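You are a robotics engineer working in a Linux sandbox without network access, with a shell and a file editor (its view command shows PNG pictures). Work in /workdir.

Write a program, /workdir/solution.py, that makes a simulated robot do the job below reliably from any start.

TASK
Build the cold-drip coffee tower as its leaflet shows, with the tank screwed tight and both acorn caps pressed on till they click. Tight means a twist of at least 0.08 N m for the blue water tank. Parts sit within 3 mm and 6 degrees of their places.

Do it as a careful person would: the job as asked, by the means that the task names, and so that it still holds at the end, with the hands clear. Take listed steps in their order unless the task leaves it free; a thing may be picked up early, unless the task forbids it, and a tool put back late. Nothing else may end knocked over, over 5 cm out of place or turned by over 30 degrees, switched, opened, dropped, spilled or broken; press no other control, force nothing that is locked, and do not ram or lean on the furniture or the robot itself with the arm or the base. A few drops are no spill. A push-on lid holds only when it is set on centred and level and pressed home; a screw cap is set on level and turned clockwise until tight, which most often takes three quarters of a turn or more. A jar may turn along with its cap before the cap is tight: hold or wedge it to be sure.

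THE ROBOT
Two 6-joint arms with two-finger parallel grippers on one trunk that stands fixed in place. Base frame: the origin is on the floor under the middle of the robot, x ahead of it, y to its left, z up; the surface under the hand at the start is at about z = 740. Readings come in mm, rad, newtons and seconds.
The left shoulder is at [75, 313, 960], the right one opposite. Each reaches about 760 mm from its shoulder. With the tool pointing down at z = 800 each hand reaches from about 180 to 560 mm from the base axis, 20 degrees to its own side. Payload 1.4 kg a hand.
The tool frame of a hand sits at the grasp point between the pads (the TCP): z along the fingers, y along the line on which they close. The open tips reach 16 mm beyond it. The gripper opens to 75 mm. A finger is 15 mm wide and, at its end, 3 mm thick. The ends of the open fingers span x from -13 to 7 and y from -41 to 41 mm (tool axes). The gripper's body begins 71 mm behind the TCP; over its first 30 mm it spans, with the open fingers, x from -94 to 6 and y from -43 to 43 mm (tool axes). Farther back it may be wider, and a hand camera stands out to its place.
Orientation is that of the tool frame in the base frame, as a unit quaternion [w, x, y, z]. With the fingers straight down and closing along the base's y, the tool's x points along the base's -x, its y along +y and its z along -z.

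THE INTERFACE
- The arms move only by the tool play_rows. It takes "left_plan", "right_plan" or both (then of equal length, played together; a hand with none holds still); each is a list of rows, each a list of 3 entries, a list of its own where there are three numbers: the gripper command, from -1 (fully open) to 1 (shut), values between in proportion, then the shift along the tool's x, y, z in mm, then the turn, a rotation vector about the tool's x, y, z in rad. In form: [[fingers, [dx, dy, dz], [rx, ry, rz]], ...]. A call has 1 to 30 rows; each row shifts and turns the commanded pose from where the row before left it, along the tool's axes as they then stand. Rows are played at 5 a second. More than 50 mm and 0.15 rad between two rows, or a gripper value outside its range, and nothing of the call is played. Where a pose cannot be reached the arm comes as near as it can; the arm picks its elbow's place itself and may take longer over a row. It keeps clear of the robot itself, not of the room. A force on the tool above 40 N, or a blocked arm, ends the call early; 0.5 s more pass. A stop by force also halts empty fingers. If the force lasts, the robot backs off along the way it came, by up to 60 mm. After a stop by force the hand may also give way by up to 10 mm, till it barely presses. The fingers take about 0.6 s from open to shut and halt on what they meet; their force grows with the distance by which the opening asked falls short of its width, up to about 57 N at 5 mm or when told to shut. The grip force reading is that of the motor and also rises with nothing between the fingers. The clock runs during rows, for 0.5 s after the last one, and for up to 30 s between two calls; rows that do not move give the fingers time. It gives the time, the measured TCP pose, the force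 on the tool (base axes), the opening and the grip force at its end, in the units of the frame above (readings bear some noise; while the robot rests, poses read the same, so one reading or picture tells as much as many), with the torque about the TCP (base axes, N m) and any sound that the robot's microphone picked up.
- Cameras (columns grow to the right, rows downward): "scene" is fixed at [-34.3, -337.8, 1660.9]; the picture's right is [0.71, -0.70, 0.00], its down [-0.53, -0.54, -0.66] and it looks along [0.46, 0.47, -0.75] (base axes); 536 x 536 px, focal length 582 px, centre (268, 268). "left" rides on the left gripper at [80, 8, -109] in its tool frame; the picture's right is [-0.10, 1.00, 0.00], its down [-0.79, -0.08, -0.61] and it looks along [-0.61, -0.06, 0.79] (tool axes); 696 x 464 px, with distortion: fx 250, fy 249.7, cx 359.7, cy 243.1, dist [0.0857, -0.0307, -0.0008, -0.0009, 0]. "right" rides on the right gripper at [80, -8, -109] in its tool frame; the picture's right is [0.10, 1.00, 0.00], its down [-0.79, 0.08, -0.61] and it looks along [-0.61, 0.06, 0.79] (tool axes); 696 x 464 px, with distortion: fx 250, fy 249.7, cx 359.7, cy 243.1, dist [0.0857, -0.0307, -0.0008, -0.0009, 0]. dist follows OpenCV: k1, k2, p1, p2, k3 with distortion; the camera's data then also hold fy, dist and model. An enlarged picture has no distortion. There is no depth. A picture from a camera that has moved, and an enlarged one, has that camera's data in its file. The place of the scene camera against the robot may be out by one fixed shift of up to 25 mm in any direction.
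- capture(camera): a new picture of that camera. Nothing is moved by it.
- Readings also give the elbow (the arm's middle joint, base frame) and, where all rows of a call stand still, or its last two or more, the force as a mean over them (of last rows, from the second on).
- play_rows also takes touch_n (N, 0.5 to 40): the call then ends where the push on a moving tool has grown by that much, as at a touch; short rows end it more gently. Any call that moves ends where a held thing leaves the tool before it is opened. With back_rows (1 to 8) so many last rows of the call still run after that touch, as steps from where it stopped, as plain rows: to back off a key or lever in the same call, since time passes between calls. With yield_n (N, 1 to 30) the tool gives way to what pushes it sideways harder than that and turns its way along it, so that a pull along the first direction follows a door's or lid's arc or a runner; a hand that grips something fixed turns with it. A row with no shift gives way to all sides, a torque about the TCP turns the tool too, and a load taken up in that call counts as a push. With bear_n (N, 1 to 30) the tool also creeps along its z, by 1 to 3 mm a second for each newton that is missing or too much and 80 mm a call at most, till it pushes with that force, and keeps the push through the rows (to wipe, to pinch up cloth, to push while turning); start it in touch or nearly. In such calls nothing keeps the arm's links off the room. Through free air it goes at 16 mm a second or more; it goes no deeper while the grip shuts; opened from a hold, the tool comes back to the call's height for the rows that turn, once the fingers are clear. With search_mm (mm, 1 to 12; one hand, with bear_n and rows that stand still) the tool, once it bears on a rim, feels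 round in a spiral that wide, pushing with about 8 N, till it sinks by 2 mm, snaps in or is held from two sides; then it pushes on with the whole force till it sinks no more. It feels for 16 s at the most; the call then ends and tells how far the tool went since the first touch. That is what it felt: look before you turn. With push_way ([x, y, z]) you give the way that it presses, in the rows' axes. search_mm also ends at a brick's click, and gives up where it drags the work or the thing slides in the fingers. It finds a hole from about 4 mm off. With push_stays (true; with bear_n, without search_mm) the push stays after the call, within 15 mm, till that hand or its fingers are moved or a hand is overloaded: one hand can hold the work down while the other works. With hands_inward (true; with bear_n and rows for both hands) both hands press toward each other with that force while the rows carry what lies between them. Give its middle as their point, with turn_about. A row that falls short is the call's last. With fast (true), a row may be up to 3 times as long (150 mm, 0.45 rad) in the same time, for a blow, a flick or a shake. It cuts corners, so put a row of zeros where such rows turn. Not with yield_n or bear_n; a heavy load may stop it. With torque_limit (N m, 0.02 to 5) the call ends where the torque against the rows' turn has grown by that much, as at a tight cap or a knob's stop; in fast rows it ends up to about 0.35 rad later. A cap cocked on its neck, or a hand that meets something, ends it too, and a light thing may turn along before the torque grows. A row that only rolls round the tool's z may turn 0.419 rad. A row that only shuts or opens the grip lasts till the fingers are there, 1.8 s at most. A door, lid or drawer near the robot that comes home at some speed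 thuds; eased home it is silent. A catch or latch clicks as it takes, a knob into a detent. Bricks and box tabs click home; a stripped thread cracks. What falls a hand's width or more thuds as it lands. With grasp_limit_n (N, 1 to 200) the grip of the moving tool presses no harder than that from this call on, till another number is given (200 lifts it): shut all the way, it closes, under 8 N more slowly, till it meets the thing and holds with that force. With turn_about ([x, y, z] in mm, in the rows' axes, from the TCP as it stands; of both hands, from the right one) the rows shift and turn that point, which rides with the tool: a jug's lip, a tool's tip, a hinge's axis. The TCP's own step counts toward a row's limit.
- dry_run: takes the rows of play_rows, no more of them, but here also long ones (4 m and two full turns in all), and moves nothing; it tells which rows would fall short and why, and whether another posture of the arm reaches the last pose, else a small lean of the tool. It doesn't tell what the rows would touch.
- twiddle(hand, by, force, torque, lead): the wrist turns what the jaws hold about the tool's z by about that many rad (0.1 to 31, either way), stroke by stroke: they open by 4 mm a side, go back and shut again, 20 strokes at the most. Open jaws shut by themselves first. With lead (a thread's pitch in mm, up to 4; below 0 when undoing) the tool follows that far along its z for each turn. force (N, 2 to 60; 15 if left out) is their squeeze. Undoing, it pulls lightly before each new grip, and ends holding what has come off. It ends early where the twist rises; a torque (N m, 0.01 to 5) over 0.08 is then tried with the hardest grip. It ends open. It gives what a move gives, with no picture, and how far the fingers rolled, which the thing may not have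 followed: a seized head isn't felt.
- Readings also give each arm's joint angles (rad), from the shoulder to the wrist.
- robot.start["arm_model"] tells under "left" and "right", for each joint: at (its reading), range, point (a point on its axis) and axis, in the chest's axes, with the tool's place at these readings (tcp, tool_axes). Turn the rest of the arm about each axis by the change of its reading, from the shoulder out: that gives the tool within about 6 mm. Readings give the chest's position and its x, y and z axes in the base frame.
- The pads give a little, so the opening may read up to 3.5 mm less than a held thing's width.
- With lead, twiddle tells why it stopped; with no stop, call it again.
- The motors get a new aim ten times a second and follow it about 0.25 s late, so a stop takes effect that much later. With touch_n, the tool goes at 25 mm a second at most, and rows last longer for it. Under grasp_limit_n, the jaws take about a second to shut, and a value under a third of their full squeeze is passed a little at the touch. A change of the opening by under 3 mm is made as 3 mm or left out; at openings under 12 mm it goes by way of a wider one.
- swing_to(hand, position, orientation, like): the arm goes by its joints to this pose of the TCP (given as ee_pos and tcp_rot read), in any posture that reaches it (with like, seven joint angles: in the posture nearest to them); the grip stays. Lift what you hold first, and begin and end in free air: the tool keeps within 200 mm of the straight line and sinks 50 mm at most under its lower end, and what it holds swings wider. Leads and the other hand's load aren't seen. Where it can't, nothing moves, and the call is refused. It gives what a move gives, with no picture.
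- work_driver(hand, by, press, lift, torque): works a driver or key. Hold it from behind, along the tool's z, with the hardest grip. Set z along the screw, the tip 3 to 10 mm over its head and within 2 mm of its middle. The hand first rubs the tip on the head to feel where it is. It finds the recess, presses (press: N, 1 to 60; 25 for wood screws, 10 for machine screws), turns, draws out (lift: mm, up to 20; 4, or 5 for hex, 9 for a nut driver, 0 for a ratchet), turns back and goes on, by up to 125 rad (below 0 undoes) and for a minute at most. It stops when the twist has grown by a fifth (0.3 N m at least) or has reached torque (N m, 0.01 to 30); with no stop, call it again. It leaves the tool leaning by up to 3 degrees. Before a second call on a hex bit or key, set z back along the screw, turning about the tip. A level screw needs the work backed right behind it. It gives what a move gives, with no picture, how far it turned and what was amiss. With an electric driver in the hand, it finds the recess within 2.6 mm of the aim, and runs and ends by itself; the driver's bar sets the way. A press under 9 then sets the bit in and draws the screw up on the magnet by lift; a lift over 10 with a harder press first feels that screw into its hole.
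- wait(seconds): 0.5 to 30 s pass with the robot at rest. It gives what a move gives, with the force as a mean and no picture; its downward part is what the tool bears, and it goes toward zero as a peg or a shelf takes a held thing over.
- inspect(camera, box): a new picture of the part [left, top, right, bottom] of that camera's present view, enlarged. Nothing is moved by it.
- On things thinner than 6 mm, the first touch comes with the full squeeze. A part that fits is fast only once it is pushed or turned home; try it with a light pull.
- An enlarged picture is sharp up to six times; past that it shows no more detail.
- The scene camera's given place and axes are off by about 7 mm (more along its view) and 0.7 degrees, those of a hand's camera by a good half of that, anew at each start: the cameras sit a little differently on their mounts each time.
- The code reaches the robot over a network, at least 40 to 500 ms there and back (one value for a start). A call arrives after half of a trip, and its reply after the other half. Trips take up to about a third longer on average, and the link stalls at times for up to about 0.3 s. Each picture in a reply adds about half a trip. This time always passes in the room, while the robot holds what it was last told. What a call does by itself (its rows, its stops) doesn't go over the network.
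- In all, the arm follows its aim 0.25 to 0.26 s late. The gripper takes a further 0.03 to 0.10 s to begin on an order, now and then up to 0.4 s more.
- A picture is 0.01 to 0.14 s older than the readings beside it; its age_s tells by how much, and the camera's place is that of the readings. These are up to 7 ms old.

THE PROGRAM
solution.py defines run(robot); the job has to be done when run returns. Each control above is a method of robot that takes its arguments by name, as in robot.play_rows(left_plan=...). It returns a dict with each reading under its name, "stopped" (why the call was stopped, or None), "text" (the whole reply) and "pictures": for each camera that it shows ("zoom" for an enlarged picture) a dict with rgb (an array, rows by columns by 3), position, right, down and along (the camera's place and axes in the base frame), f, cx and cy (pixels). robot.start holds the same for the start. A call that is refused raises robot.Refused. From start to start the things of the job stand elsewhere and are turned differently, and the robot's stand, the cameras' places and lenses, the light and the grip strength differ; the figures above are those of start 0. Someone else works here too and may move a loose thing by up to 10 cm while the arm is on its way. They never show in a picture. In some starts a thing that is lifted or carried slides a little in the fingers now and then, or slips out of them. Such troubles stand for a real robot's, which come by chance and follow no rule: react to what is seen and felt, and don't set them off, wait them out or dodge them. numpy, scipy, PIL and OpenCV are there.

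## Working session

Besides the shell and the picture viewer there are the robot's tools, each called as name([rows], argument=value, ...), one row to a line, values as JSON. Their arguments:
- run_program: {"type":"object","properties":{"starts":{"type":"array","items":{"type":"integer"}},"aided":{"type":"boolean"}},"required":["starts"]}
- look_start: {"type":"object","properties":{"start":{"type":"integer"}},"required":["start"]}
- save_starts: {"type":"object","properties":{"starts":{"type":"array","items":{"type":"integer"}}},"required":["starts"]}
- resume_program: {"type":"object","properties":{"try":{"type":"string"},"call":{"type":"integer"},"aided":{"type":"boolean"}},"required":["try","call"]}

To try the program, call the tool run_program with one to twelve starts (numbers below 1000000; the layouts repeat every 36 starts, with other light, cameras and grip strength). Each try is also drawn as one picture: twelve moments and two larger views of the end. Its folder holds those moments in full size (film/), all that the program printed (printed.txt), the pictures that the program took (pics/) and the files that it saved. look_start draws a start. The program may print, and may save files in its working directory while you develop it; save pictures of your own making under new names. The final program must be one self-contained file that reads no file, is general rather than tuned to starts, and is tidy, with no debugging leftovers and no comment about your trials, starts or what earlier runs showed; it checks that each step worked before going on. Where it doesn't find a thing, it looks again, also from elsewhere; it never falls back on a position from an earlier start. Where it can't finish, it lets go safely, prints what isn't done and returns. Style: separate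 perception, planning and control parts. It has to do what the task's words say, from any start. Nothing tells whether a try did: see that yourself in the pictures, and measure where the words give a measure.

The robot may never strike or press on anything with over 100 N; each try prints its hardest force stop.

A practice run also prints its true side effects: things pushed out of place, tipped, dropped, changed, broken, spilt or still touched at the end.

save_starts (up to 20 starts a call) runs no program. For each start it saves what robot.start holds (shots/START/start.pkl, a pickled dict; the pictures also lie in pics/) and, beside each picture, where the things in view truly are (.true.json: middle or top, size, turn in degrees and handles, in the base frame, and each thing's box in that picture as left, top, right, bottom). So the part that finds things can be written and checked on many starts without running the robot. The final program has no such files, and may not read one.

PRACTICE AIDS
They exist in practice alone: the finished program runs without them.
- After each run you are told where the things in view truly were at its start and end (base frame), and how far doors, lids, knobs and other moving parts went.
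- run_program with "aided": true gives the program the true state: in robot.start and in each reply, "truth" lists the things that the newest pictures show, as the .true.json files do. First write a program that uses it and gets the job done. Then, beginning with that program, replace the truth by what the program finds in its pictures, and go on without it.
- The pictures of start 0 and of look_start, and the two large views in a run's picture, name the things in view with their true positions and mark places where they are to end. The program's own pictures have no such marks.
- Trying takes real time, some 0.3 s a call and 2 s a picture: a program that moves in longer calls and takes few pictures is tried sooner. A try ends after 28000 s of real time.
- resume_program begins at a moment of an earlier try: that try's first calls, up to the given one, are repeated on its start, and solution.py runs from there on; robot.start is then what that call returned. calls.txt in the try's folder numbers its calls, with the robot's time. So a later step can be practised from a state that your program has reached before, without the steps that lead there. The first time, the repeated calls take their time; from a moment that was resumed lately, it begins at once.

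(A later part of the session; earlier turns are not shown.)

```bash
cd /workdir; cat src/44_scene.py; sed -n 1,75p src/41_fit.py
```

```text
class Setback(Exception):
    """A step didn't come out as planned."""


class Lost(Setback):
    """A thing isn't where it was taken to be."""

    def __init__(self, thing):
        super().__init__(f"the {thing.name} isn't where it should be")
        self.thing = thing


class Scene:
    """What is known of the table: the things of the kit, the tower so far and the fixed surroundings."""
    # For each thing that can be found by itself: its foot's height over the table, and the support that proves it.
    FINDABLE = {"base": (0, 0.5), "round-hole shelf": (12, 0.55), "square-hole shelf": (12, 0.6), "rack": (0, 0.5),
                "block": (0, 0.45), "cork pad": (12, 0.33), "carafe": (0, 0.35), "funnel": (0, 0.45), "collar": (0, 0.45),
                "cup": (0, 0.32), "filter": (0, 0.35), "dish": (0, 0.4), "valve": (9, 0.4), "tank": (30, 0.35),
                "lid": (0, 0.42), "acorn cap": (0, 0.42)}
    WALL_Y = 700.0

    def __init__(self, hands):
        self.hands, self.things, self.tower, self.tray = hands, [], {}, None
        self.fixtures = [(cuboid((200, 1200), (-900, 900), (600, TABLE_Z), 500), np.eye(4)),
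                         (cuboid((-500, 1200), (self.WALL_Y, 900), (0, 2000), 500), np.eye(4))]

    def named(self, name):
        return [thing for thing in self.things if thing.name == name]

    def loose(self, name):
        return [thing for thing in self.named(name) if thing not in self.tower.values()]

    def held_by(self, hand):
        return [thing for thing in self.things if thing.parent is hand]

    def screens(self):
        """All that a camera can't see through."""
        solids = [(thing.shape, thing.pose) for thing in self.things if not thing.shape.clear]
        return solids + [solid for hand in self.hands.values() for solid in hand.solids()]

    def stand(self, thing, frame, doubt=2.0):
        """Notes that a thing stands upright at a pose, with a doubt (mm, degrees) as to where on the table."""
        thing.settle(upright(frame), (doubt, doubt, 0.5, 0, 0, doubt * isinstance(thing.shape, Plate)))
        if thing not in self.things:
            self.things.append(thing)

    def forget(self, thing):
        self.things = [other for other in self.things if other is not thing]
        self.tower = {step: part for step, part in self.tower.items() if part is not thing}

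    def seat(self, name, end):
        """Where a part belongs, and the part of the tower that takes it."""
        part = PARTS[name]
        hosts = [(host, at) for (kind, at), host in self.tower.items() if kind == part.host and at * end >= 0]
        mouths = [apply(host.pose, (0 if at else end * POST_X, 0, part.seat + part.entry)) for host, at in hosts]
        along = mouths[0] - mouths[1] if len(hosts) == 2 else hosts[0][0].pose[:3, 0]
        return pose(np.mean(mouths, axis=0) - part.entry * UP, np.arctan2(along[1], along[0]) * UP), hosts[0][0]

    def straighten(self):
        """Expects the tower to stand plumb where its base was last seen, with each part within the play of its seat."""
        for step, thing in self.tower.items():
            if thing.name == "base":
                self.stand(thing, shifted(thing.pose, (TABLE_Z - thing.position[2]) * UP))
            else:
                (seat, host), part = self.seat(*step), PARTS[thing.name]
                height = np.clip(thing.position[2] - seat[2, 3], 0, part.proud)
                spread = (PLAY, PLAY, 1.0 if part.proud else 0.4, 0.5, 0.5, 0.7 * bool(part.period))
                thing.settle(shifted(seat, height * UP), spread, host)

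    def place_camera(self, view):
        """Finds the play of a view's arm from the known things in it."""
        screens = [(thing.shape, thing.pose) for thing in self.things if not thing.shape.clear]
        Fit([view.hand]).add([view], self.things, screens + view.hand.solids(), search=True)

    def examine(self, views, name, frame, doubt):
        """Fits an upright thing near a pose to the views; gives its support and its pose."""
        body = Body(name, SHAPES[name])
        body.settle(frame, (doubt, doubt, 0.5, 0, 0, 2 * isinstance(body.shape, Plate)))
        others = [thing for thing in self.things if thing.name != name or norm(thing.position - body.position) > 10]
        screens = [(thing.shape, thing.pose) for thing in [body, *others] if not thing.shape.clear]
        fit = Fit([body])
        for view in views:
            fit.add([view], [body], view.hand.solids() + screens)
        fit.refine((4, 3, 2))
        support = fit.support(body)
        body.deviation[2] = 0
        return support, body.pose

    def sightings(self, finder, name, rigour):
        """The poses in which the finder's views show a thing of a kind on its holder or on the table, the surest first."""
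        holder, proof = self.FINDABLE[name]
        for foot in sorted({holder, 0}, reverse=True):
            frames = finder.propose(SHAPES[name], TABLE_Z + foot, 8 if name == "acorn cap" else 3)
            found = sorted((self.examine(finder.views, name, frame, 3) for frame in frames), key=lambda option: -option[0])
            if found[0][0] > rigour * proof:
                return [frame for support, frame in found if support > rigour * proof]
        return []

    def posts_in_rack(self, views, name):
        """The poses of the racked posts of a kind; two of a kind share an end, the one that the views bear out."""
        options = [(0, [])]
        for rack, way in itertools.product(self.named("rack"), (1, -1)):
            posts = [(kind, *self.examine(views, kind, rack.pose @ pose((way * along, 0, foot)), 1.5))
                     for kind, along, foot in RACKED]
            options.append((sum(support for _, support, _ in posts),
                            [frame for kind, support, frame in posts if kind == name and support > 0.4]))
        return max(options, key=lambda option: option[0])[1]

    def missing(self):
        return [name for name in [*self.FINDABLE, *POSTS] if len(self.named(name)) < 1 + (name in PAIRED)]

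    def take_stock(self, views, rigour=1.0):
        """Looks in the views for all that is missing of the kit, asking for a share of the usual proof."""
        finder = Finder(views, (250, -340), (850, 730))
        for name in self.missing():
            for frame in self.posts_in_rack(views, name) if name in POSTS else self.sightings(finder, name, rigour):
                if name in self.missing() and all(norm(frame[:3, 3] - thing.position) > 10 for thing in self.things):
                    self.stand(Body(name, SHAPES[name]), frame)

    def add_holders(self):
        """Adds what the cork and the shelves lie on, and turns the valve's hidden square as its block is turned."""
        cork, lower, upper, valve, block = (self.named(name)[0] for name in (
            "cork pad", "round-hole shelf", "square-hole shelf", "valve", "block"))
        self.tray = pose([*(lower.position + upper.position)[:2] / 2, TABLE_Z], lower.pose[:3, :3])
        self.fixtures += [(piece, self.tray) for piece in TRAY] + [(CORK_STAND, pose([*cork.position[:2], TABLE_Z]))]
        self.stand(valve, pose(valve.position, block.pose[:3, :3]))

    def found_tower(self):
        """Makes the base the tower's first part, with its end 1 to the left."""
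        base = self.named("base")[0]
        self.stand(base, pose(base.position, yaw_of(base.pose) % np.pi * UP))
        self.tower = {BASE: base, **self.tower}
        self.straighten()

    def add_leaflet(self, spots):
        """Adds the leaflet as a slab: the leaning plane that holds the most spots of texture behind the kit."""
        spots = spots[np.all((spots > (600, -60, TABLE_Z + 30)) & (spots < (1050, self.WALL_Y - 40, 1050)), axis=1)]
        triples = spots[np.random.default_rng(0).integers(len(spots), size=(500, 3))]
        normals = unit(np.cross(triples[:, 1] - triples[:, 0], triples[:, 2] - triples[:, 0]))
        on_plane = np.abs(np.einsum("nmi,ni->nm", spots - triples[:, :1], normals)) < 5
        spots = spots[on_plane[np.argmax(on_plane.sum(axis=1) * (np.abs(normals[:, 0]) > 0.6))]]
        normal = np.linalg.svd(spots - spots.mean(axis=0), full_matrices=False)[2][2]
        normal *= np.sign(normal[0])
        level = unit(np.cross(UP, normal))
        frame = pose(spots.mean(axis=0), np.c_[normal, level, np.cross(normal, level)])
        low, high = np.percentile(apply(inverse(frame), spots), (0.5, 99.5), axis=0)
        self.fixtures.append((cuboid((0, 60), (low[1] - 40, high[1] + 40), (-300, high[2] + 60), 500), frame))


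class Eyes:
    """Takes pictures with the hand cameras and brings the scene into line with them."""

    def __init__(self, robot, scene):
        self.robot, self.scene = robot, scene

    def view(self, hand, box):
        return View(self.robot.inspect(camera=hand.name, box=box)["pictures"]["zoom"], hand)

    def close_up(self, hand, points):
        """An enlarged view that takes in the points."""
        lens = self.robot.start["pictures"][hand.name]
        size = np.array(lens["rgb"].shape[1::-1])
        local = apply(inverse(hand.pose @ hand.mount), points)
        pixels = local[:, :2] / np.maximum(local[:, 2:], 20) * lens["f"] + (lens["cx"], lens["cy"])
        margin = 22 * lens["f"] / np.median(norm(local))
        half = size / 2 * np.clip(np.max((np.ptp(pixels, axis=0) + 2 * margin) / size), 1 / 5.5, 1)
        centre = np.clip((pixels.min(axis=0) + pixels.max(axis=0)) / 2, half, size - half)
        return self.view(hand, np.rint([*(centre - half), *(centre + half)]).astype(int).tolist())

    def look(self, hands, points, groups):
        """Fits groups of bodies to close-ups of the points, beginning with the camera that gives the better fit."""
        views = [self.close_up(hand, points) for hand in hands]
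        fit = Fit(list(dict.fromkeys([*hands, *(link for group in groups for body in group for link in body.lineage())])))
        before, results = fit.state(), []
        for order in itertools.permutations(views[::-1]):
            fit.restore(before)
            fit.seek(order, groups, self.scene.screens)
            supports = [fit.support(*group, view=view) for group in groups for view in views]
            results.append((sum(supports), fit.state()))
            if min(supports) > 0.7:
                break
        fit.restore(max(results, key=lambda result: result[0])[1])
        return fit


def edge_field(image, floor):
    """For each pixel the doubled angle of its gradient, as a vector that nears length 1 above the floor."""
    smooth = cv2.GaussianBlur(image.astype(np.float32), (0, 0), 0.7)
    dx, dy = (cv2.Sobel(smooth, -1, x, 1 - x, scale=1 / 8) for x in (1, 0))
    xx, yy, xy = (cv2.transform(product, np.ones((1, 3))) for product in (dx * dx, dy * dy, dx * dy))
    power = xx + yy
    power += cv2.GaussianBlur(power, (0, 0), 2.5) + np.float32(floor ** 2)
    return cv2.merge([(xx - yy) / power, 2 * xy / power])


def doubled(normals):
    return np.c_[normals[:, 0] ** 2 - normals[:, 1] ** 2, 2 * normals[:, 0] * normals[:, 1]].astype(np.float32)


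class Outline:
    """Points on those edges of a body that a view should show."""
    MOST_POINTS = 200
    FAINTEST = 1.5

    def __init__(self, view, body, solids):
        self.view, self.body = view, body
        frame, camera = body.pose, view.camera
        eye = apply(inverse(frame), camera[:3, 3])
        rows = body.shape.edges(eye, max(1.2, 3 * norm(eye) / view.focal))
        local = apply(inverse(camera) @ frame, rows[:, :3])
        pixels = local[:, :2] / np.maximum(local[:, 2:], 1e-3) * view.focal + view.centre
        rows = rows[np.all((pixels > 5) & (pixels < view.size - 6), axis=1)]
        rows = rows[~hidden(apply(frame, rows[:, :3]), camera[:3, 3], solids)]
        self.rows = rows[np.linspace(0, len(rows) - 1, min(len(rows), self.MOST_POINTS)).astype(int)]
        self.tolerance = np.hypot(0.6, 0.2 * view.focal / np.median(norm(local)))

    def project(self, free=()):
        """Pixels and normals of the points, and how the pixels move with the deviations of the free bodies."""
        frame, camera = self.body.pose, inverse(self.view.camera)
        points = apply(frame, self.rows[:, :3])
        local = apply(camera, points)
        slopes = local[:, :2] / local[:, 2:]
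        by_shift = (camera[:2, :3] - slopes[..., None] * camera[2, :3]) * self.view.focal / local[:, 2:, None]
        tangents = unit(np.einsum("nij,nj->ni", by_shift, self.rows[:, 3:] @ frame[:3, :3].T))
        twists = np.zeros((6, len(free), 6))
        for index, body in enumerate(free):
            sign = (body in self.body.lineage()) - (body is self.view.hand)
            if sign:
                twists[:, index] = sign * body.twists()
        moves = np.concatenate([by_shift, np.cross(points[:, None], by_shift)], axis=2) @ twists.reshape(6, -1)
        return slopes * self.view.focal + self.view.centre, tangents[:, ::-1] * [-1, 1], moves

    def offsets(self, pixels, normals, reach):
        """How far (px) along each normal the likeliest edge lies in the picture; infinite where none does."""
        along = np.arange(-int(reach) - 4, int(reach) + 5)
        spots = (pixels[:, None, None] + along[:, None] * normals[:, None, None]
                 + np.arange(-2, 3)[:, None, None] * (normals[:, ::-1] * [1, -1])[:, None, None])
        strips = cv2.remap(self.view.image, spots.reshape(len(pixels), -1, 2).astype(np.float32), None, cv2.INTER_LINEAR,
                           borderMode=cv2.BORDER_REPLICATE).reshape(len(pixels), 5, -1, 3).astype(np.float32)
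        strips = (strips[:, :, :-2] + 2 * strips[:, :, 1:-1] + strips[:, :, 2:]) / 4
        profile = strips.mean(axis=1)
        slope = norm(profile[:, 2:] - profile[:, :-2]) / 2
        askew = norm(strips[:, 4] + strips[:, 3] - strips[:, 1] - strips[:, 0])[:, 2:-2] / 6
        before, peak, after, along = slope[:, :-2], slope[:, 1:-1], slope[:, 2:], along[3:-3]
        is_edge = (peak > before) & (peak >= after) & (peak > self.FAINTEST) & (peak > 1.7 * askew)
        merit = is_edge * peak ** 0.7 * np.exp(-1.5 * (along / reach) ** 2)
        exact = along + (before - after) / 2 / np.minimum(before - 2 * peak + after, -1e-6)
        return np.take_along_axis(np.where(is_edge, exact, np.inf), merit.argmax(axis=1)[:, None], axis=1)[:, 0]

    def matches(self):
        """For each point, whether the picture has an edge there."""
        return np.abs(self.offsets(*self.project()[:2], 3 * self.tolerance)) < 1.2 * self.tolerance


class Fit:
    """Moves the free bodies, within their spreads, till the outlines lie on the pictures' edges."""
    FEWEST_POINTS = 8
    SURE = 0.55
```

```bash
cd /workdir && sed -n 75,178p src/41_fit.py; grep -n "class Body" -A48 src/40_perception.py | cut -d- -f2- | head -70; for r in runs/051_* runs/053_*; do awk '/STEP \(.valve/{f=1} /STEP \(.tank/{f=0} f&&/off seat/' $r/out.txt | sed -E 's/.*sup ([0-9.]+).*off seat \[([^]]*)\] tilt ([0-9.]+).*/\2 \3 \1/' | awk '{printf "%.1f/%s/%s ", sqrt($1*$1+$2*$2), $3, $4} END {print ""}'; done | grep .
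```

```text
    SURE = 0.55

    def __init__(self, free):
        self.free, self.outlines = free, []
        self.information = np.eye(6 * len(free))

    def nudge(self, step):
        for body, part in zip(self.free, step.reshape(-1, 6)):
            body.deviation = body.deviation + part

    def state(self):
        return self.outlines, [(body.spread, body.deviation) for body in self.free]

    def restore(self, state):
        self.outlines = state[0]
        for body, (spread, deviation) in zip(self.free, state[1]):
            body.spread, body.deviation = spread, deviation

    def add(self, views, bodies, solids, search=False):
        outlines = [Outline(view, body, solids) for view in views for body in bodies]
        outlines = [outline for outline in outlines if len(outline.rows) >= self.FEWEST_POINTS]
        self.outlines = self.outlines + outlines
        if outlines and search:
            self.search(outlines)
            self.refine((4, 3, 2))

    def search(self, outlines):
        """Tries a grid over the three ways in which some outlines are least sure, and takes the best."""
        views = list(dict.fromkeys(outline.view for outline in outlines))
        field = np.hstack([edge_field(view.image, 2 * Outline.FAINTEST) for view in views])
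        pixels, normals, moves = map(np.concatenate, zip(*(outline.project(self.free) for outline in outlines)))
        pixels[:, 0] += np.concatenate([[views.index(outline.view) * outline.view.size[0]] * len(outline.rows)
                                        for outline in outlines])
        few = slice(None, None, 1 + len(pixels) // 220)
        pixels, normals, moves = pixels[few], doubled(normals[few]), moves[few]
        root = np.linalg.cholesky(np.linalg.inv(self.information))
        _, sizes, ways = np.linalg.svd((moves @ root).reshape(2 * len(pixels), -1), full_matrices=False)
        sizes, ways = sizes[:3] / np.sqrt(len(pixels)) + 1e-6, ways[:3] @ root.T
        pitch = next(pitch for pitch in 2.5 * 1.2 ** np.arange(60) if np.prod(2 * (3 * sizes // pitch) + 1) < 5000)
        centres, spans = np.zeros((1, 3)), 3 * sizes
        while pitch > 1.2:
            steps = [np.arange(-(span // pitch), span // pitch + 1) * pitch for span in spans]
            tries = (centres[:, None] + np.stack(np.meshgrid(*steps), axis=-1).reshape(-1, 3) / sizes).reshape(-1, 3)
            spots = pixels + (tries @ (moves @ ways.T).reshape(-1, 3).T).reshape(len(tries), -1, 2)
            found = cv2.remap(cv2.GaussianBlur(field, (0, 0), 0.45 * pitch), spots.astype(np.float32), None, cv2.INTER_LINEAR)
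            merit = found.reshape(len(tries), -1) @ normals.ravel() * np.exp(-norm(tries) ** 2 / 40)
            centres, spans, pitch = tries[np.argsort(-merit)[:60]], np.minimum(spans, pitch / 2), pitch / 2
        self.nudge(centres[0] @ ways)

    def search_wider(self, body, views, screens):
        """Seeks a poorly fitted body, with all that rests on it, over a wider range; keeps a clearly better fit."""
        group = list(dict.fromkeys(outline.body for outline in self.outlines if body in outline.body.lineage()))
        support = self.support(*group)
        if support < self.SURE and self.count(*group) >= 4 * self.FEWEST_POINTS:
            before = self.state()
            self.outlines = [outline for outline in self.outlines if outline.body not in group]
            body.spread = 4 * body.spread
            for member in [body, *group]:
                member.deviation = np.zeros(6)
            self.refine((2,))
            self.add(views, group, screens(), search=True)
            self.redraw(views, group, screens())
            if self.support(*group) < max(support + 0.1, 0.8 * self.SURE):
                self.restore(before)

    def seek(self, views, groups, screens):
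        """Fits groups of bodies, each sought as one; the first group places the cameras, one after the other."""
        bodies = sum(groups, [])
        self.information = np.eye(len(self.information))
        for view in views:
            self.add([view], groups[0], screens(), search=True)
        for group in groups[1:]:
            self.add(views, group, screens(), search=True)
        self.redraw(views, bodies, screens())
        for body in bodies:
            self.search_wider(body, views, screens)

    def redraw(self, views, bodies, solids):
        """Works out anew which edges the bodies show where they now are, and fits again."""
        self.outlines = [outline for outline in self.outlines if outline.body not in bodies]
        self.add(views, bodies, solids)
        self.refine((4, 3, 2, 2))

    def refine(self, reaches):
        for reach in reaches:
            self.information = np.eye(len(self.information))
            pull = -np.concatenate([body.deviation for body in self.free])
            for outline in self.outlines:
                pixels, normals, moves = outline.project(self.free)
                misses = outline.offsets(pixels, normals, reach * outline.tolerance) / outline.tolerance
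                found = np.isfinite(misses)
                rows, misses = np.einsum("ni,nij->nj", normals, moves)[found] / outline.tolerance, misses[found]
                weights = min(1.0, 40 / len(pixels)) / (1 + (2.5 * misses / reach) ** 2)
                self.information += rows.T @ (rows * weights[:, None])
                pull += rows.T @ (misses * weights)
            self.nudge(np.linalg.solve(self.information, pull))

    def count(self, *bodies):
        return sum(len(outline.rows) for outline in self.outlines if outline.body in bodies)

    def support(self, *bodies, view=None):
        """The share of the bodies' edge points that the pictures, or one of them, bear out; few points count for less."""
        matches = [outline.matches() for outline in self.outlines if outline.body in bodies and view in (None, outline.view)]
        return sum(map(np.sum, matches)) / (sum(map(len, matches)) + self.FEWEST_POINTS)
7:class Body:
    """Something that rests on a parent, off its resting pose by deviation (in units of its spread)."""

    def __init__(self, name="", shape=None):
        self.name, self.shape = name, shape
        self.parent, self.rest, self.spread, self.deviation = None, np.eye(4), np.zeros((6, 6)), np.zeros(6)

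    def settle(self, frame, spread, parent=None, axes=None):
        """Rests it at a pose; the spread (3 in mm, 3 in degrees) holds in its own axes, or in those given."""
        self.parent, self.deviation = parent, np.zeros(6)
        self.rest = inverse(parent.pose) @ frame if parent else frame
        self.spread = np.diag(np.multiply(spread, [1, 1, 1, DEG, DEG, DEG]))
        if axes is not None:
            self.spread = adjoint(inverse(frame) @ axes) @ self.spread

    @property
    def pose(self):
        step = self.spread @ self.deviation
        local = self.rest @ pose(step[:3], step[3:])
        return self.parent.pose @ local if self.parent else local

    @property
    def position(self):
        return self.pose[:3, 3]

    def twists(self):
        """The twist about the base origin that each unit of deviation gives."""
        return adjoint(self.pose) @ self.spread

    def lineage(self):
        return [self] + (self.parent.lineage() if self.parent else [])


class Hand(Body):
    """Where a tool truly is: on its stand, by the joint readings plus their offsets, sag under weight and play."""
    PLAY = np.array([0.12, 0.08, 0.08, 0.13, 0.13, 0.13]) * DEG
    WEIGHT_CENTRE = (-35.0, 0.0, -100.0)
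    MOST_ELBOW_ERROR = 10.3 * DEG

    def __init__(self, name, start):
        super().__init__(name)
        self.spread = np.diag(self.PLAY)
        self.stand, self.offsets, self.sag, self.lens = np.eye(4), np.zeros(6), np.zeros(6), 1.0
        self.read(start)
        picture = start["pictures"][name]
        axes = Rotation.from_matrix(np.c_[picture["right"], picture["down"], picture["along"]]).as_matrix()
        self.mount = inverse(forward(name, self.joints)) @ pose(picture["position"], axes)

    def read(self, reply):
1.3/54.4/0.2 0.4/28.7/0.7 0.7/14.5/1.0 0.3/0.4/0.5 0.3/0.1/0.2 
6.1/55.6/0.1 0.9/26.5/1.1 1.1/23.7/1.1 0.5/16.9/1.3 0.4/0.4/0.4 0.1/0.3/0.2 
3.6/54.3/0.3 0.6/28.2/1.0 0.1/14.9/1.2 0.4/0.5/1.2 0.1/0.3/0.1 
5.4/56.7/0.2 0.7/28.9/0.7 0.4/14.9/1.3 0.3/0.3/1.2 0.1/0.3/0.2 
4.0/52.3/0.3 0.6/28.4/0.9 0.4/15.4/1.4 0.5/0.5/1.7 0.3/0.1/0.2 
3.3/50.9/0.4 1.3/27.3/0.7 1.3/24.5/0.8 0.2/15.1/0.9 0.8/1.5/1.0 0.5/0.1/0.2 
3.0/55./0.3 1.6/24.8/0.8 0.9/15.4/1.1 0.3/0.2/0.8 0.2/0.1/0.2 
3.8/51.4/0.2 1.5/25.1/1.1 0.5/15.3/1.0 0.4/0.5/1.5 0.4/0.1/0.2 
8.4/58./0.3 0.8/26.8/1.2 0.8/15.5/1.6 0.6/0.6/1.7 0.2/0.3/0.1 
3.2/55.9/0.2 1.5/27.5/0.6 1.5/25.2/0.5 0.4/16.9/0.9 0.7/0.3/1.1 0.1/0.1/0.2 
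8.6/51.6/1.9 1.5/26.9/0.3 1.7/22.6/0.4 0.7/15.2/0.6 0.5/0.4/0.8 0.4/0.2/0.2 
5.9/52.1/0.3 0.6/25.8/0.9 0.4/17.2/0.9 0.9/0.3/1.1 0.3/0.1/0.1 
4.0/50.8/0.7 0.7/26./0.6 0.4/13.8/0.8 0.3/0.3/0.9 0.3/0.1/0.2 
3.5/54.2/0.5 1.0/28.3/0.8 0.3/16.8/0.9 0.3/0.3/1.0 0.3/0.2/0.3 
2.2/51.3/1.1 0.8/25.7/0.9 0.4/16.2/1.0 0.2/0.2/0.5 0.4/0.1/0.1 
```

```bash
cd /workdir && cat src/70_job.py
```

```text
# ======================================================================================
# The job
# ======================================================================================

# Tool poses (x, y, z, then tilt, heading and roll in degrees) from which the cameras cover the table.
SURVEY = {
    "left": [(300, 330, 980, 10, 60, 10), (380, 270, 940, 0, 20, 0), (330, 190, 1030, 25, 15, -25),
             (370, 70, 950, 5, -35, 0), (480, 140, 960, 15, 25, 20), (430, 200, 1060, 35, -50, -30),
             (480, 330, 950, 15, -40, -20), (470, 460, 960, 20, 50, -10), (330, 380, 1040, 15, -15, 15),
             (360, 500, 950, 5, 5, 0)],
    "right": [(340, -260, 950, 5, 15, 0), (480, -230, 960, 20, 10, -15), (400, -200, 1060, 35, 65, 30),
              (500, -150, 960, 25, 60, 20), (360, -10, 1000, 15, 50, 15), (450, 20, 970, 25, 10, 0),
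              (470, -60, 960, 20, -10, -20), (380, -110, 940, 0, -15, 0), (300, -120, 970, 10, -25, -15),
              (330, -260, 1040, 20, 5, 15)],
}
WHOLE_VIEW, NEAR_VIEW = [0, 0, 696, 464], [165, 0, 555, 260]
PUSH_STEP, HARDEST_PUSH = 3, 30
FIRM_TWIST = 0.14  # N m over the free run; the task asks for 0.08, the rest covers the reading's doubt
MOST_STROKES, MOST_TRIES = 30, 5


def survey_poses(hand):
    return [tool_pose(row[:3], *np.multiply(row[3:], DEG)) for row in SURVEY[hand]]


class Builder:
    def __init__(self, robot):
        self.hands = {name: Hand(name, robot.start) for name in HANDS}
        self.sounds = set()
        self.arms = {name: Arm(robot, hand, list(self.hands.values()), self.sounds) for name, hand in self.hands.items()}
        self.scene = Scene(self.hands)
        self.eyes = Eyes(robot, self.scene)
        self.to_do, self.doubted = list(STEPS), set()
        self.taken_at = {}  # for each thing, its pose when it was picked up
        self.left_by = {}  # for each step, the hand that put its part in, and the tool's pose about the part's foot

    def other(self, arm):
        return self.arms[OTHER[arm.hand.name]]

    def rest_joints(self, arm):
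        return arm.hand.joints_for(tool_pose((290, 420 * SIDE[arm.hand.name], 1020), 15 * DEG, 0))[0]

    def travel(self, arm, joints):
        """Takes an arm to a posture through free air."""
        arm.regain_step()
        route = Planner(self.scene, arm.hand).path(joints)
        if route is None:
            raise Setback(f"no free way for the {arm.hand.name} arm")
        arm.follow(route, Arm.BRISK)
        arm.hand.deviation = np.zeros(6)

    def go(self, arm, joints):
        """Takes an arm to a posture once the other one is out of its way."""
        self.rest(self.other(arm))
        self.travel(arm, joints)

    def rest(self, arm):
        if travel(arm.hand.joints - self.rest_joints(arm)) > 40:
            self.travel(arm, self.rest_joints(arm))

    def survey(self):
        """Calibrates both arms and finds the kit."""
        wide, near = [], []
        self.arms["right"].follow([self.rest_joints(self.arms["right"])], Arm.BRISK)
        for name, arm in self.arms.items():
            for tool in survey_poses(name):
                arm.follow([solve_joints(name, tool)[0]], Arm.BRISK)
                posture = copy.copy(arm.hand)
                wide.append(self.eyes.view(posture, WHOLE_VIEW))
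                near.append(self.eyes.view(posture, NEAR_VIEW))
            locate_camera(arm.hand, wide[-len(SURVEY[name]):])
        self.scene.add_leaflet(Calibration(list(self.hands.values()), wide).solve())
        self.scene.take_stock(near)
        self.persist(self.scene.add_holders)

    def sweep(self, shift):
        """Views of the table from those poses of the survey, shifted, that the arms can take."""
        views = []
        for name, arm in self.arms.items():
            for tool in survey_poses(name) if not self.scene.held_by(arm.hand) else []:
                joints, room = arm.hand.joints_for(shifted(tool, shift))
                if room > Planner.LEAST_ROOM and Planner(self.scene, arm.hand, [self.other(arm).hand]).is_roomy(joints):
                    arm.jaws = -1.0
                    self.go(arm, joints)
                    views.append(self.eyes.view(copy.copy(arm.hand), NEAR_VIEW))
                    self.scene.place_camera(views[-1])
        return views

    def seek(self):
        """Looks from new places till nothing of the kit is missing."""
        for shift, rigour in (((-15, 25, -10), 1.0), ((20, -30, -25), 0.55)):
            if self.scene.missing():
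                self.scene.take_stock(self.sweep(shift), rigour)
        if self.scene.missing():
            raise Setback(f"not found: {', '.join(self.scene.missing())}")
        if BASE not in self.scene.tower:
            self.scene.found_tower()

    def hold(self, arm, thing, doubt):
        """Notes that a thing rides with a hand, and by how much (mm) it may have slid between the jaws."""
        spread = (doubt, 0.4, doubt, 0.4 * doubt, 2 * doubt, 0.6 * doubt)
        thing.settle(thing.pose, spread, arm.hand, arm.hand.pose @ pose(PINCH))

    def check_standing(self, arm, thing, doubt=2.0):
        self.scene.stand(thing, thing.pose, doubt)
        fit = self.eyes.look([arm.hand], apply(thing.pose, thing.shape.skin), [[thing]])
        if fit.support(thing) < 0.5:
            raise Lost(thing)

    def pick(self, arm, thing, tool):
        part = PARTS[thing.name]
        grip = inverse(thing.pose) @ tool
        arm.jaws = 1 - 2 * open_width(thing) / FULL_OPENING
        self.go(arm, arm.hand.joints_for(backed_off(tool))[0])
        self.check_standing(arm, thing)
        arm.steer(thing.pose @ grip, PINCH, 1.2, 1.0)
        arm.shut(part.squeeze)
        self.check_grip(arm, thing)
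        local = inverse(arm.hand.pose) @ thing.pose
        thing.settle(arm.hand.pose @ shifted(local, (0, -apply(local, apply(grip, PINCH))[1], 0)), np.zeros(6))
        self.hold(arm, thing, 2.0)
        self.taken_at[thing] = thing.pose
        arm.slide(shifted(arm.hand.pose, LIFT * UP))
        self.check_held(arm, thing)

    def check_grip(self, arm, thing):
        if not arm.grips(PARTS[thing.name].width):
            raise Lost(thing)

    def check_held(self, arm, thing):
        self.check_grip(arm, thing)
        self.hold(arm, thing, 2.0)
        fit = self.eyes.look([arm.hand], apply(thing.pose, thing.shape.skin), [[thing]])
        if fit.support(thing) < 0.35:
            raise Setback(f"the {thing.name} isn't seen in the hand")

    def look_at_tower(self, arm, thing, step, doubt=1.0):
        """Measures the tower and the part for a step with both cameras; gives the part's way to its seat."""
        self.scene.straighten()
        if thing.parent is arm.hand:
            self.check_grip(arm, thing)
            self.hold(arm, thing, doubt)
        points = np.vstack([apply(frame, thing.shape.skin) for frame in (thing.pose, self.scene.seat(*step)[0])])
        tower = [part for part in self.scene.tower.values() if part is not thing and part.name not in BURIED]
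        fit = self.eyes.look([arm.hand, self.other(arm).hand], points, [tower, [thing]])
        if fit.support(*tower) < 0.3:
            raise Lost(self.scene.tower[BASE])
        if fit.support(thing) < 0.35:
            raise Lost(thing)
        return self.scene.seat(*step)[0][:3, 3] - thing.position

    def watch(self, arm, thing, step, seated):
        """Brings the other hand's camera to where it sees a part's seat from the side, clear of the seated tool."""
        helper, part, (seat, host) = self.other(arm), PARTS[thing.name], self.scene.seat(*step)
        mouth = apply(seat, circle(min(thing.shape.radius, 25), part.depth + 3, 8)[:, :3])
        screens = arm.hand.solids() + [(body.shape, body.pose) for body in self.scene.things if body not in (thing, host)]
        planner = Planner(self.scene, helper.hand)
        swings = np.arange(-60, 61, 30) * DEG if thing.name == "tank" else [0]
        for tool in [backed_off(seated), *(turned(seated, swing * UP, seat[:3, 3]) for swing in swings)]:
            planner.avoid(arm.hand.at(arm.hand.joints_for(tool)[0]))
        joints = planner.watch_post(mouth, screens, (arm.hand.pose @ arm.hand.mount)[:3, 3])
        if joints is None:
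            raise Setback("no place to watch from")
        helper.jaws = -1.0
        self.travel(helper, joints)

    def tool_for(self, arm, thing, step, height):
        """The tool's pose that has a held thing upright at a height over its seat."""
        seat, period = self.scene.seat(*step)[0], PARTS[thing.name].period
        yaw = yaw_of(upright(thing.pose))
        if period:
            yaw += wrapped(yaw_of(seat) - yaw, period)
        return pose(seat[:3, 3] + height * UP, yaw * UP) @ inverse(thing.pose) @ arm.hand.pose

    def station(self, step):
        part = PARTS[step[0]]
        return Station(self.scene.seat(*step)[0], part.depth + HOVER, part.period, True)

    def put_back(self, arm, thing):
        """Returns a held thing to where it was taken from."""
        tool = self.taken_at[thing] @ inverse(thing.pose) @ arm.hand.pose
        self.go(arm, arm.hand.joints_for(shifted(tool, LIFT * UP))[0])
        arm.lower(tool, apply(inverse(arm.hand.pose), thing.position), self.taken_at[thing][2, 3] + HOVER)
        self.scene.stand(thing, self.taken_at[thing])
        self.let_go(arm, thing)

    def carry(self, arm, thing, station):
        """Brings a held thing over a station."""
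        grip = inverse(thing.pose) @ arm.hand.pose
        tool = Planner(self.scene, arm.hand, [thing, self.other(arm).hand]).best_turn(thing, grip, station)[1]
        if tool is None:
            self.put_back(arm, thing)
            raise Setback(f"the {thing.name} can't be put in as it was held")
        rise = station.frame[2, 3] + station.rise - (tool @ inverse(grip))[2, 3]
        self.go(arm, arm.hand.joints_for(shifted(tool, rise * UP))[0])

    def set_down(self, arm, thing, station):
        """Stands a held thing on the table."""
        self.carry(arm, thing, station)
        self.check_held(arm, thing)
        frame = pose(station.frame[:3, 3], upright(thing.pose)[:3, :3])
        tool = frame @ inverse(thing.pose) @ arm.hand.pose
        arm.steer(shifted(tool, 5 * UP), PINCH, 3, 2)
        arm.slide(shifted(tool, -4 * UP), Arm.CREEP)
        self.scene.stand(thing, frame)
        self.let_go(arm, thing)

    def lower(self, arm, thing, step, height):
        """Lowers a held thing to a height over its seat; gives the way that it is then seen to have left."""
        mouth = self.scene.seat(*step)[0][2, 3] + PARTS[thing.name].entry
        arm.lower(self.tool_for(arm, thing, step, height), apply(inverse(arm.hand.pose), thing.position), mouth)
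        return self.look_at_tower(arm, thing, step)

    def insert(self, arm, thing, step):
        """Lowers a held thing into its seat, checking on it just over the mouth, just inside it and at the end."""
        part = PARTS[thing.name]
        self.look_at_tower(arm, thing, step, 2.0)
        arm.slide(self.tool_for(arm, thing, step, part.depth + 13))
        for _ in range(6):
            end = drop_height(thing.name, inverse(thing.pose) @ arm.hand.pose) + part.proud + 0.7
            way = self.lower(arm, thing, step, part.entry + 7)
            if -way[2] > part.entry + 4 and norm(way[:2]) > 1:
                self.lower(arm, thing, step, part.entry + 3)
            way = self.lower(arm, thing, step, max(part.entry - 5, end))
            if end + 1 < -way[2] < part.entry - 2:
                way = self.lower(arm, thing, step, end)
            if -way[2] < end + 1.6 and norm(way[:2]) < 8:
                return
            arm.slide(shifted(arm.hand.pose, max(part.entry + 9 + way[2], 0) * UP))
            self.look_at_tower(arm, thing, step, 2.0)
        raise Setback(f"the {thing.name} doesn't go in")

    def press_home(self, arm, cap):
        """Pushes a held cap down, ever harder, till it clicks."""
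        tool, foot = arm.hand.pose, apply(inverse(arm.hand.pose), cap.position)
        for _ in range(HARDEST_PUSH // PUSH_STEP):
            if not self.sounds & CLICKS:
                arm.bear(PUSH_STEP, foot, tool)
        arm.ease()

    def stroke(self, arm, tool, foot, span, near_seat, idle_twists):
        """Turns the held tank clockwise about its foot, noting the twists of its free run; tells whether it got firm."""
        idle = np.median(idle_twists[-20:] or [0.1])
        count = int(span / ((5 if near_seat else 15) * DEG)) + 1
        twists, firm = [idle], False
        arm.bear(PUSH_STEP * (1 + near_seat), foot, tool)
        while len(twists) <= count and not firm:
            tool = arm.turn(-span / count, foot, tool)
            twists.append(arm.twist())
            firm = min(twists[-2:]) > idle + FIRM_TWIST or twists[-1] > idle + 2 * FIRM_TWIST
        arm.ease()
        idle_twists += [] if firm else twists[1:]
        return firm

    def screw_tight(self, arm, tank, step):
        """Turns the tank on, stroke by stroke, till it is seen down on its seat and holds against the twist."""
        planner = Planner(self.scene, arm.hand, [tank])
        first, last = planner.swing(tank, 1), planner.swing(tank, -1)
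        grip = self.left_by[step][1]
        angle, height, idle_twists = 0.0, tank.position[2] - self.scene.seat(*step)[0][2, 3], []
        for _ in range(MOST_STROKES):
            tool = pose(tank.position, angle * UP) @ grip
            firm = self.stroke(arm, tool, inverse(grip)[:3, 3], angle - last, height < 1.0, idle_twists)
            arm.open(FULL_OPENING)
            height = -self.look_at_tower(arm, tank, step)[2]
            if firm and height < 0.6:
                return
            arm.trace([pose(tank.position, swing * UP) @ grip for swing in np.linspace(last, first, 20)], Arm.BRISK)
            angle = first
            arm.steer(pose(tank.position, angle * UP) @ grip, PINCH, 1.2, 2.0)
            arm.shut(PARTS[tank.name].squeeze)
            self.check_grip(arm, tank)
        raise Setback("the tank doesn't get tight")

    def let_go(self, arm, thing):
        if arm.jaws > 0.99:
            arm.ease()
            arm.shut(3)
            arm.open(open_width(thing))
        arm.rise()
        arm.slide(backed_off(arm.hand.pose))

    def fasten(self, arm, thing, step):
        """Fastens a part that is held in its seat, if it needs that, and lets go of it."""
        if thing.name == "acorn cap":
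            self.press_home(arm, thing)
        if thing.name == "tank":
            self.screw_tight(arm, thing, step)
        self.let_go(arm, thing)

    def check_seated(self, arm, thing, step):
        """Checks that a part sits in its seat; one that stands too high counts as loose again."""
        height = -self.look_at_tower(arm, thing, step)[2]
        if height > PARTS[thing.name].proud + 2:
            self.scene.stand(self.scene.tower.pop(step), thing.pose)
            raise Setback(f"the {thing.name} isn't down in its seat")
        if thing.name == "acorn cap" and height > 0.5 and not self.sounds & CLICKS:
            raise Setback("the acorn cap hasn't clicked")

    def draw(self, arm, shelf, pull):
        """Draws a shelf along its tray by its middle hole."""
        tool = Planner(self.scene, arm.hand, [shelf]).hook(shelf, pull)
        if tool is None:
            raise Setback(f"the {shelf.name} is out of reach")
        grip = inverse(shelf.pose) @ tool
        arm.jaws = -1.0
        self.go(arm, arm.hand.joints_for(shifted(tool, 35 * UP))[0])
        self.check_standing(arm, shelf)
        arm.shut(10)
        arm.steer(shifted(shelf.pose @ grip, 14 * UP), PINCH, 1.5, 3)
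        arm.steer(shelf.pose @ grip, PINCH, 3, 1.5, tries=4)
        arm.slide(shifted(shelf.pose @ grip, pull))
        self.scene.stand(shelf, shifted(shelf.pose, pull))
        arm.slide(shifted(arm.hand.pose, 45 * UP))
        arm.open(FULL_OPENING)
        self.check_standing(arm, shelf, 6)

    def relay(self, thing, step):
        """Brings a thing to where the left hand can take it."""
        name, end = step
        if name == "square-hole shelf" and thing.position[2] > TABLE_Z + 6:
            near_end = min(apply(self.scene.tray, [(0, 63, 12), (0, -63, 12)]), key=lambda end: end[0])
            if norm(near_end - thing.position) > 30:
                return self.draw(self.arms["left"], thing, (near_end - thing.position) * LEVEL)
        if name.endswith("post"):
            if end < 0:
                raise Setback(f"the {name} is out of reach")
            self.build((name, -end))
            post = self.scene.tower.pop((name, -end))
            return self.scene.stand(post, post.pose)
        for arm in reversed(self.arms.values()):
            planner = Planner(self.scene, arm.hand, [thing, self.other(arm).hand])
            for station in planner.free_spots(thing)[:40] if planner.best_grip(thing) is not None else []:
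                tool = planner.best_grip(thing, station)
                if tool is not None:
                    self.pick(arm, thing, tool)
                    return self.set_down(arm, thing, station)
        raise Setback(f"the {name} is out of reach")

    def fetch(self, step):
        """Takes the part for a step into a hand that can put it in, unless one has it already."""
        for arm in self.arms.values():
            for thing in self.scene.held_by(arm.hand):
                return arm, thing
        for _ in range(3):
            things = sorted(self.scene.loose(step[0]), key=lambda thing: norm(thing.position - SHOULDER["left"]))
            for arm, thing in itertools.product(self.arms.values(), things):
                tool = Planner(self.scene, arm.hand, [thing, self.other(arm).hand]).best_grip(thing, self.station(step))
                if tool is not None:
                    self.pick(arm, thing, tool)
                    return arm, thing
            self.relay(things[0], step)
        raise Setback(f"the {step[0]} is out of reach")

    def put_in(self, step):
        """Brings the part for a step into its seat, and keeps hold of it."""
        arm, thing = self.fetch(step)
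        self.carry(arm, thing, self.station(step))
        self.watch(arm, thing, step, self.tool_for(arm, thing, step, 0))
        self.insert(arm, thing, step)
        self.left_by[step] = arm.hand.name, shifted(self.tool_for(arm, thing, step, 0), -self.scene.seat(*step)[0][:3, 3])
        self.scene.tower[step] = thing
        self.scene.straighten()
        self.fasten(arm, thing, step)

    def come_back(self, step):
        """Looks afresh at a part that is in the tower already, and takes hold of it if it has to be fastened."""
        name, grip = self.left_by[step]
        arm, thing = self.arms[name], self.scene.tower[step]
        arm.jaws = 1 - 2 * open_width(thing) / FULL_OPENING
        self.go(arm, arm.hand.joints_for(backed_off(shifted(grip, thing.position)))[0])
        self.watch(arm, thing, step, shifted(grip, thing.position))
        self.look_at_tower(arm, thing, step)
        if PARTS[thing.name].proud:
            arm.steer(shifted(grip, thing.position), PINCH, 1.2, 1.0)
            arm.shut(PARTS[thing.name].squeeze)
            self.check_grip(arm, thing)
            self.fasten(arm, thing, step)

    def build(self, step):
        self.sounds -= CLICKS
        if step in self.scene.tower:
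            self.come_back(step)
        else:
            self.put_in(step)
        self.check_seated(self.arms[self.left_by[step][0]], self.scene.tower[step], step)

    def get_clear(self, arm):
        """Draws a hand back into free air: upward with what it still holds, else open and backward."""
        arm.call("wait", seconds=1)
        for thing in self.scene.held_by(arm.hand):
            if not arm.grips(PARTS[thing.name].width):
                self.scene.forget(thing)
        away = shifted(arm.hand.pose, LIFT * UP)
        if not self.scene.held_by(arm.hand):
            arm.open(min(arm.hand.opening + 2 * JAW_GAP * (arm.jaws > 0.99), FULL_OPENING))
            away = backed_off(arm.hand.pose)
        if not Planner(self.scene, arm.hand).is_roomy(arm.hand.joints):
            tools = [blend(arm.hand.pose, away, share) for share in (1, 0.7, 0.4)]
            arm.slide(next((tool for tool in tools if arm.hand.joints_for(tool)[1] > 0.02), arm.hand.pose))

    def recover(self, setback):
        """Gives up what isn't where it was taken to be, a part of the tower at the second time; gets the hands clear."""
        if isinstance(setback, Lost) and not isinstance(setback.thing.parent, Hand):
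            if setback.thing in self.doubted or setback.thing not in self.scene.tower.values():
                self.scene.forget(setback.thing)
            self.doubted.add(setback.thing)
        for arm in self.arms.values():
            self.get_clear(arm)

    def persist(self, action):
        """Does something once the whole kit is found, and tries again after setbacks."""
        trouble, self.doubted = None, set()
        for _ in range(MOST_TRIES):
            try:
                if trouble:
                    print(f"Trying again: {trouble}.")
                    self.recover(trouble)
                self.seek()
                return action()
            except Setback as setback:
                trouble = setback
        raise trouble

    def assemble(self):
        """Takes the leaflet's steps in turn; if a cap is heard to come off, the caps are pressed home again."""
        for _ in range(2 * len(STEPS)):
            if not self.to_do:
                return
            self.persist(lambda: self.build(self.to_do[0]))
            self.to_do[:1] = [step for step in self.scene.tower if step[0] == "acorn cap" and POP in self.sounds]
            self.sounds.clear()

    def withdraw(self):
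        """Empties both hands and parks them."""
        for arm in self.arms.values():
            self.get_clear(arm)
            for thing in self.scene.held_by(arm.hand):
                self.put_back(arm, thing)
        for arm in reversed(self.arms.values()):
            self.rest(arm)


def run(robot):
    builder = Builder(robot)
    for stages in ((builder.survey, builder.assemble), (builder.withdraw,)):
        try:
            for stage in stages:
                stage()
        except Exception as trouble:
            print(f"Stopped: {trouble}.")
    print(f"Not done: {', '.join(name for name, _ in builder.to_do)}." if builder.to_do else "The tower is built.")
```

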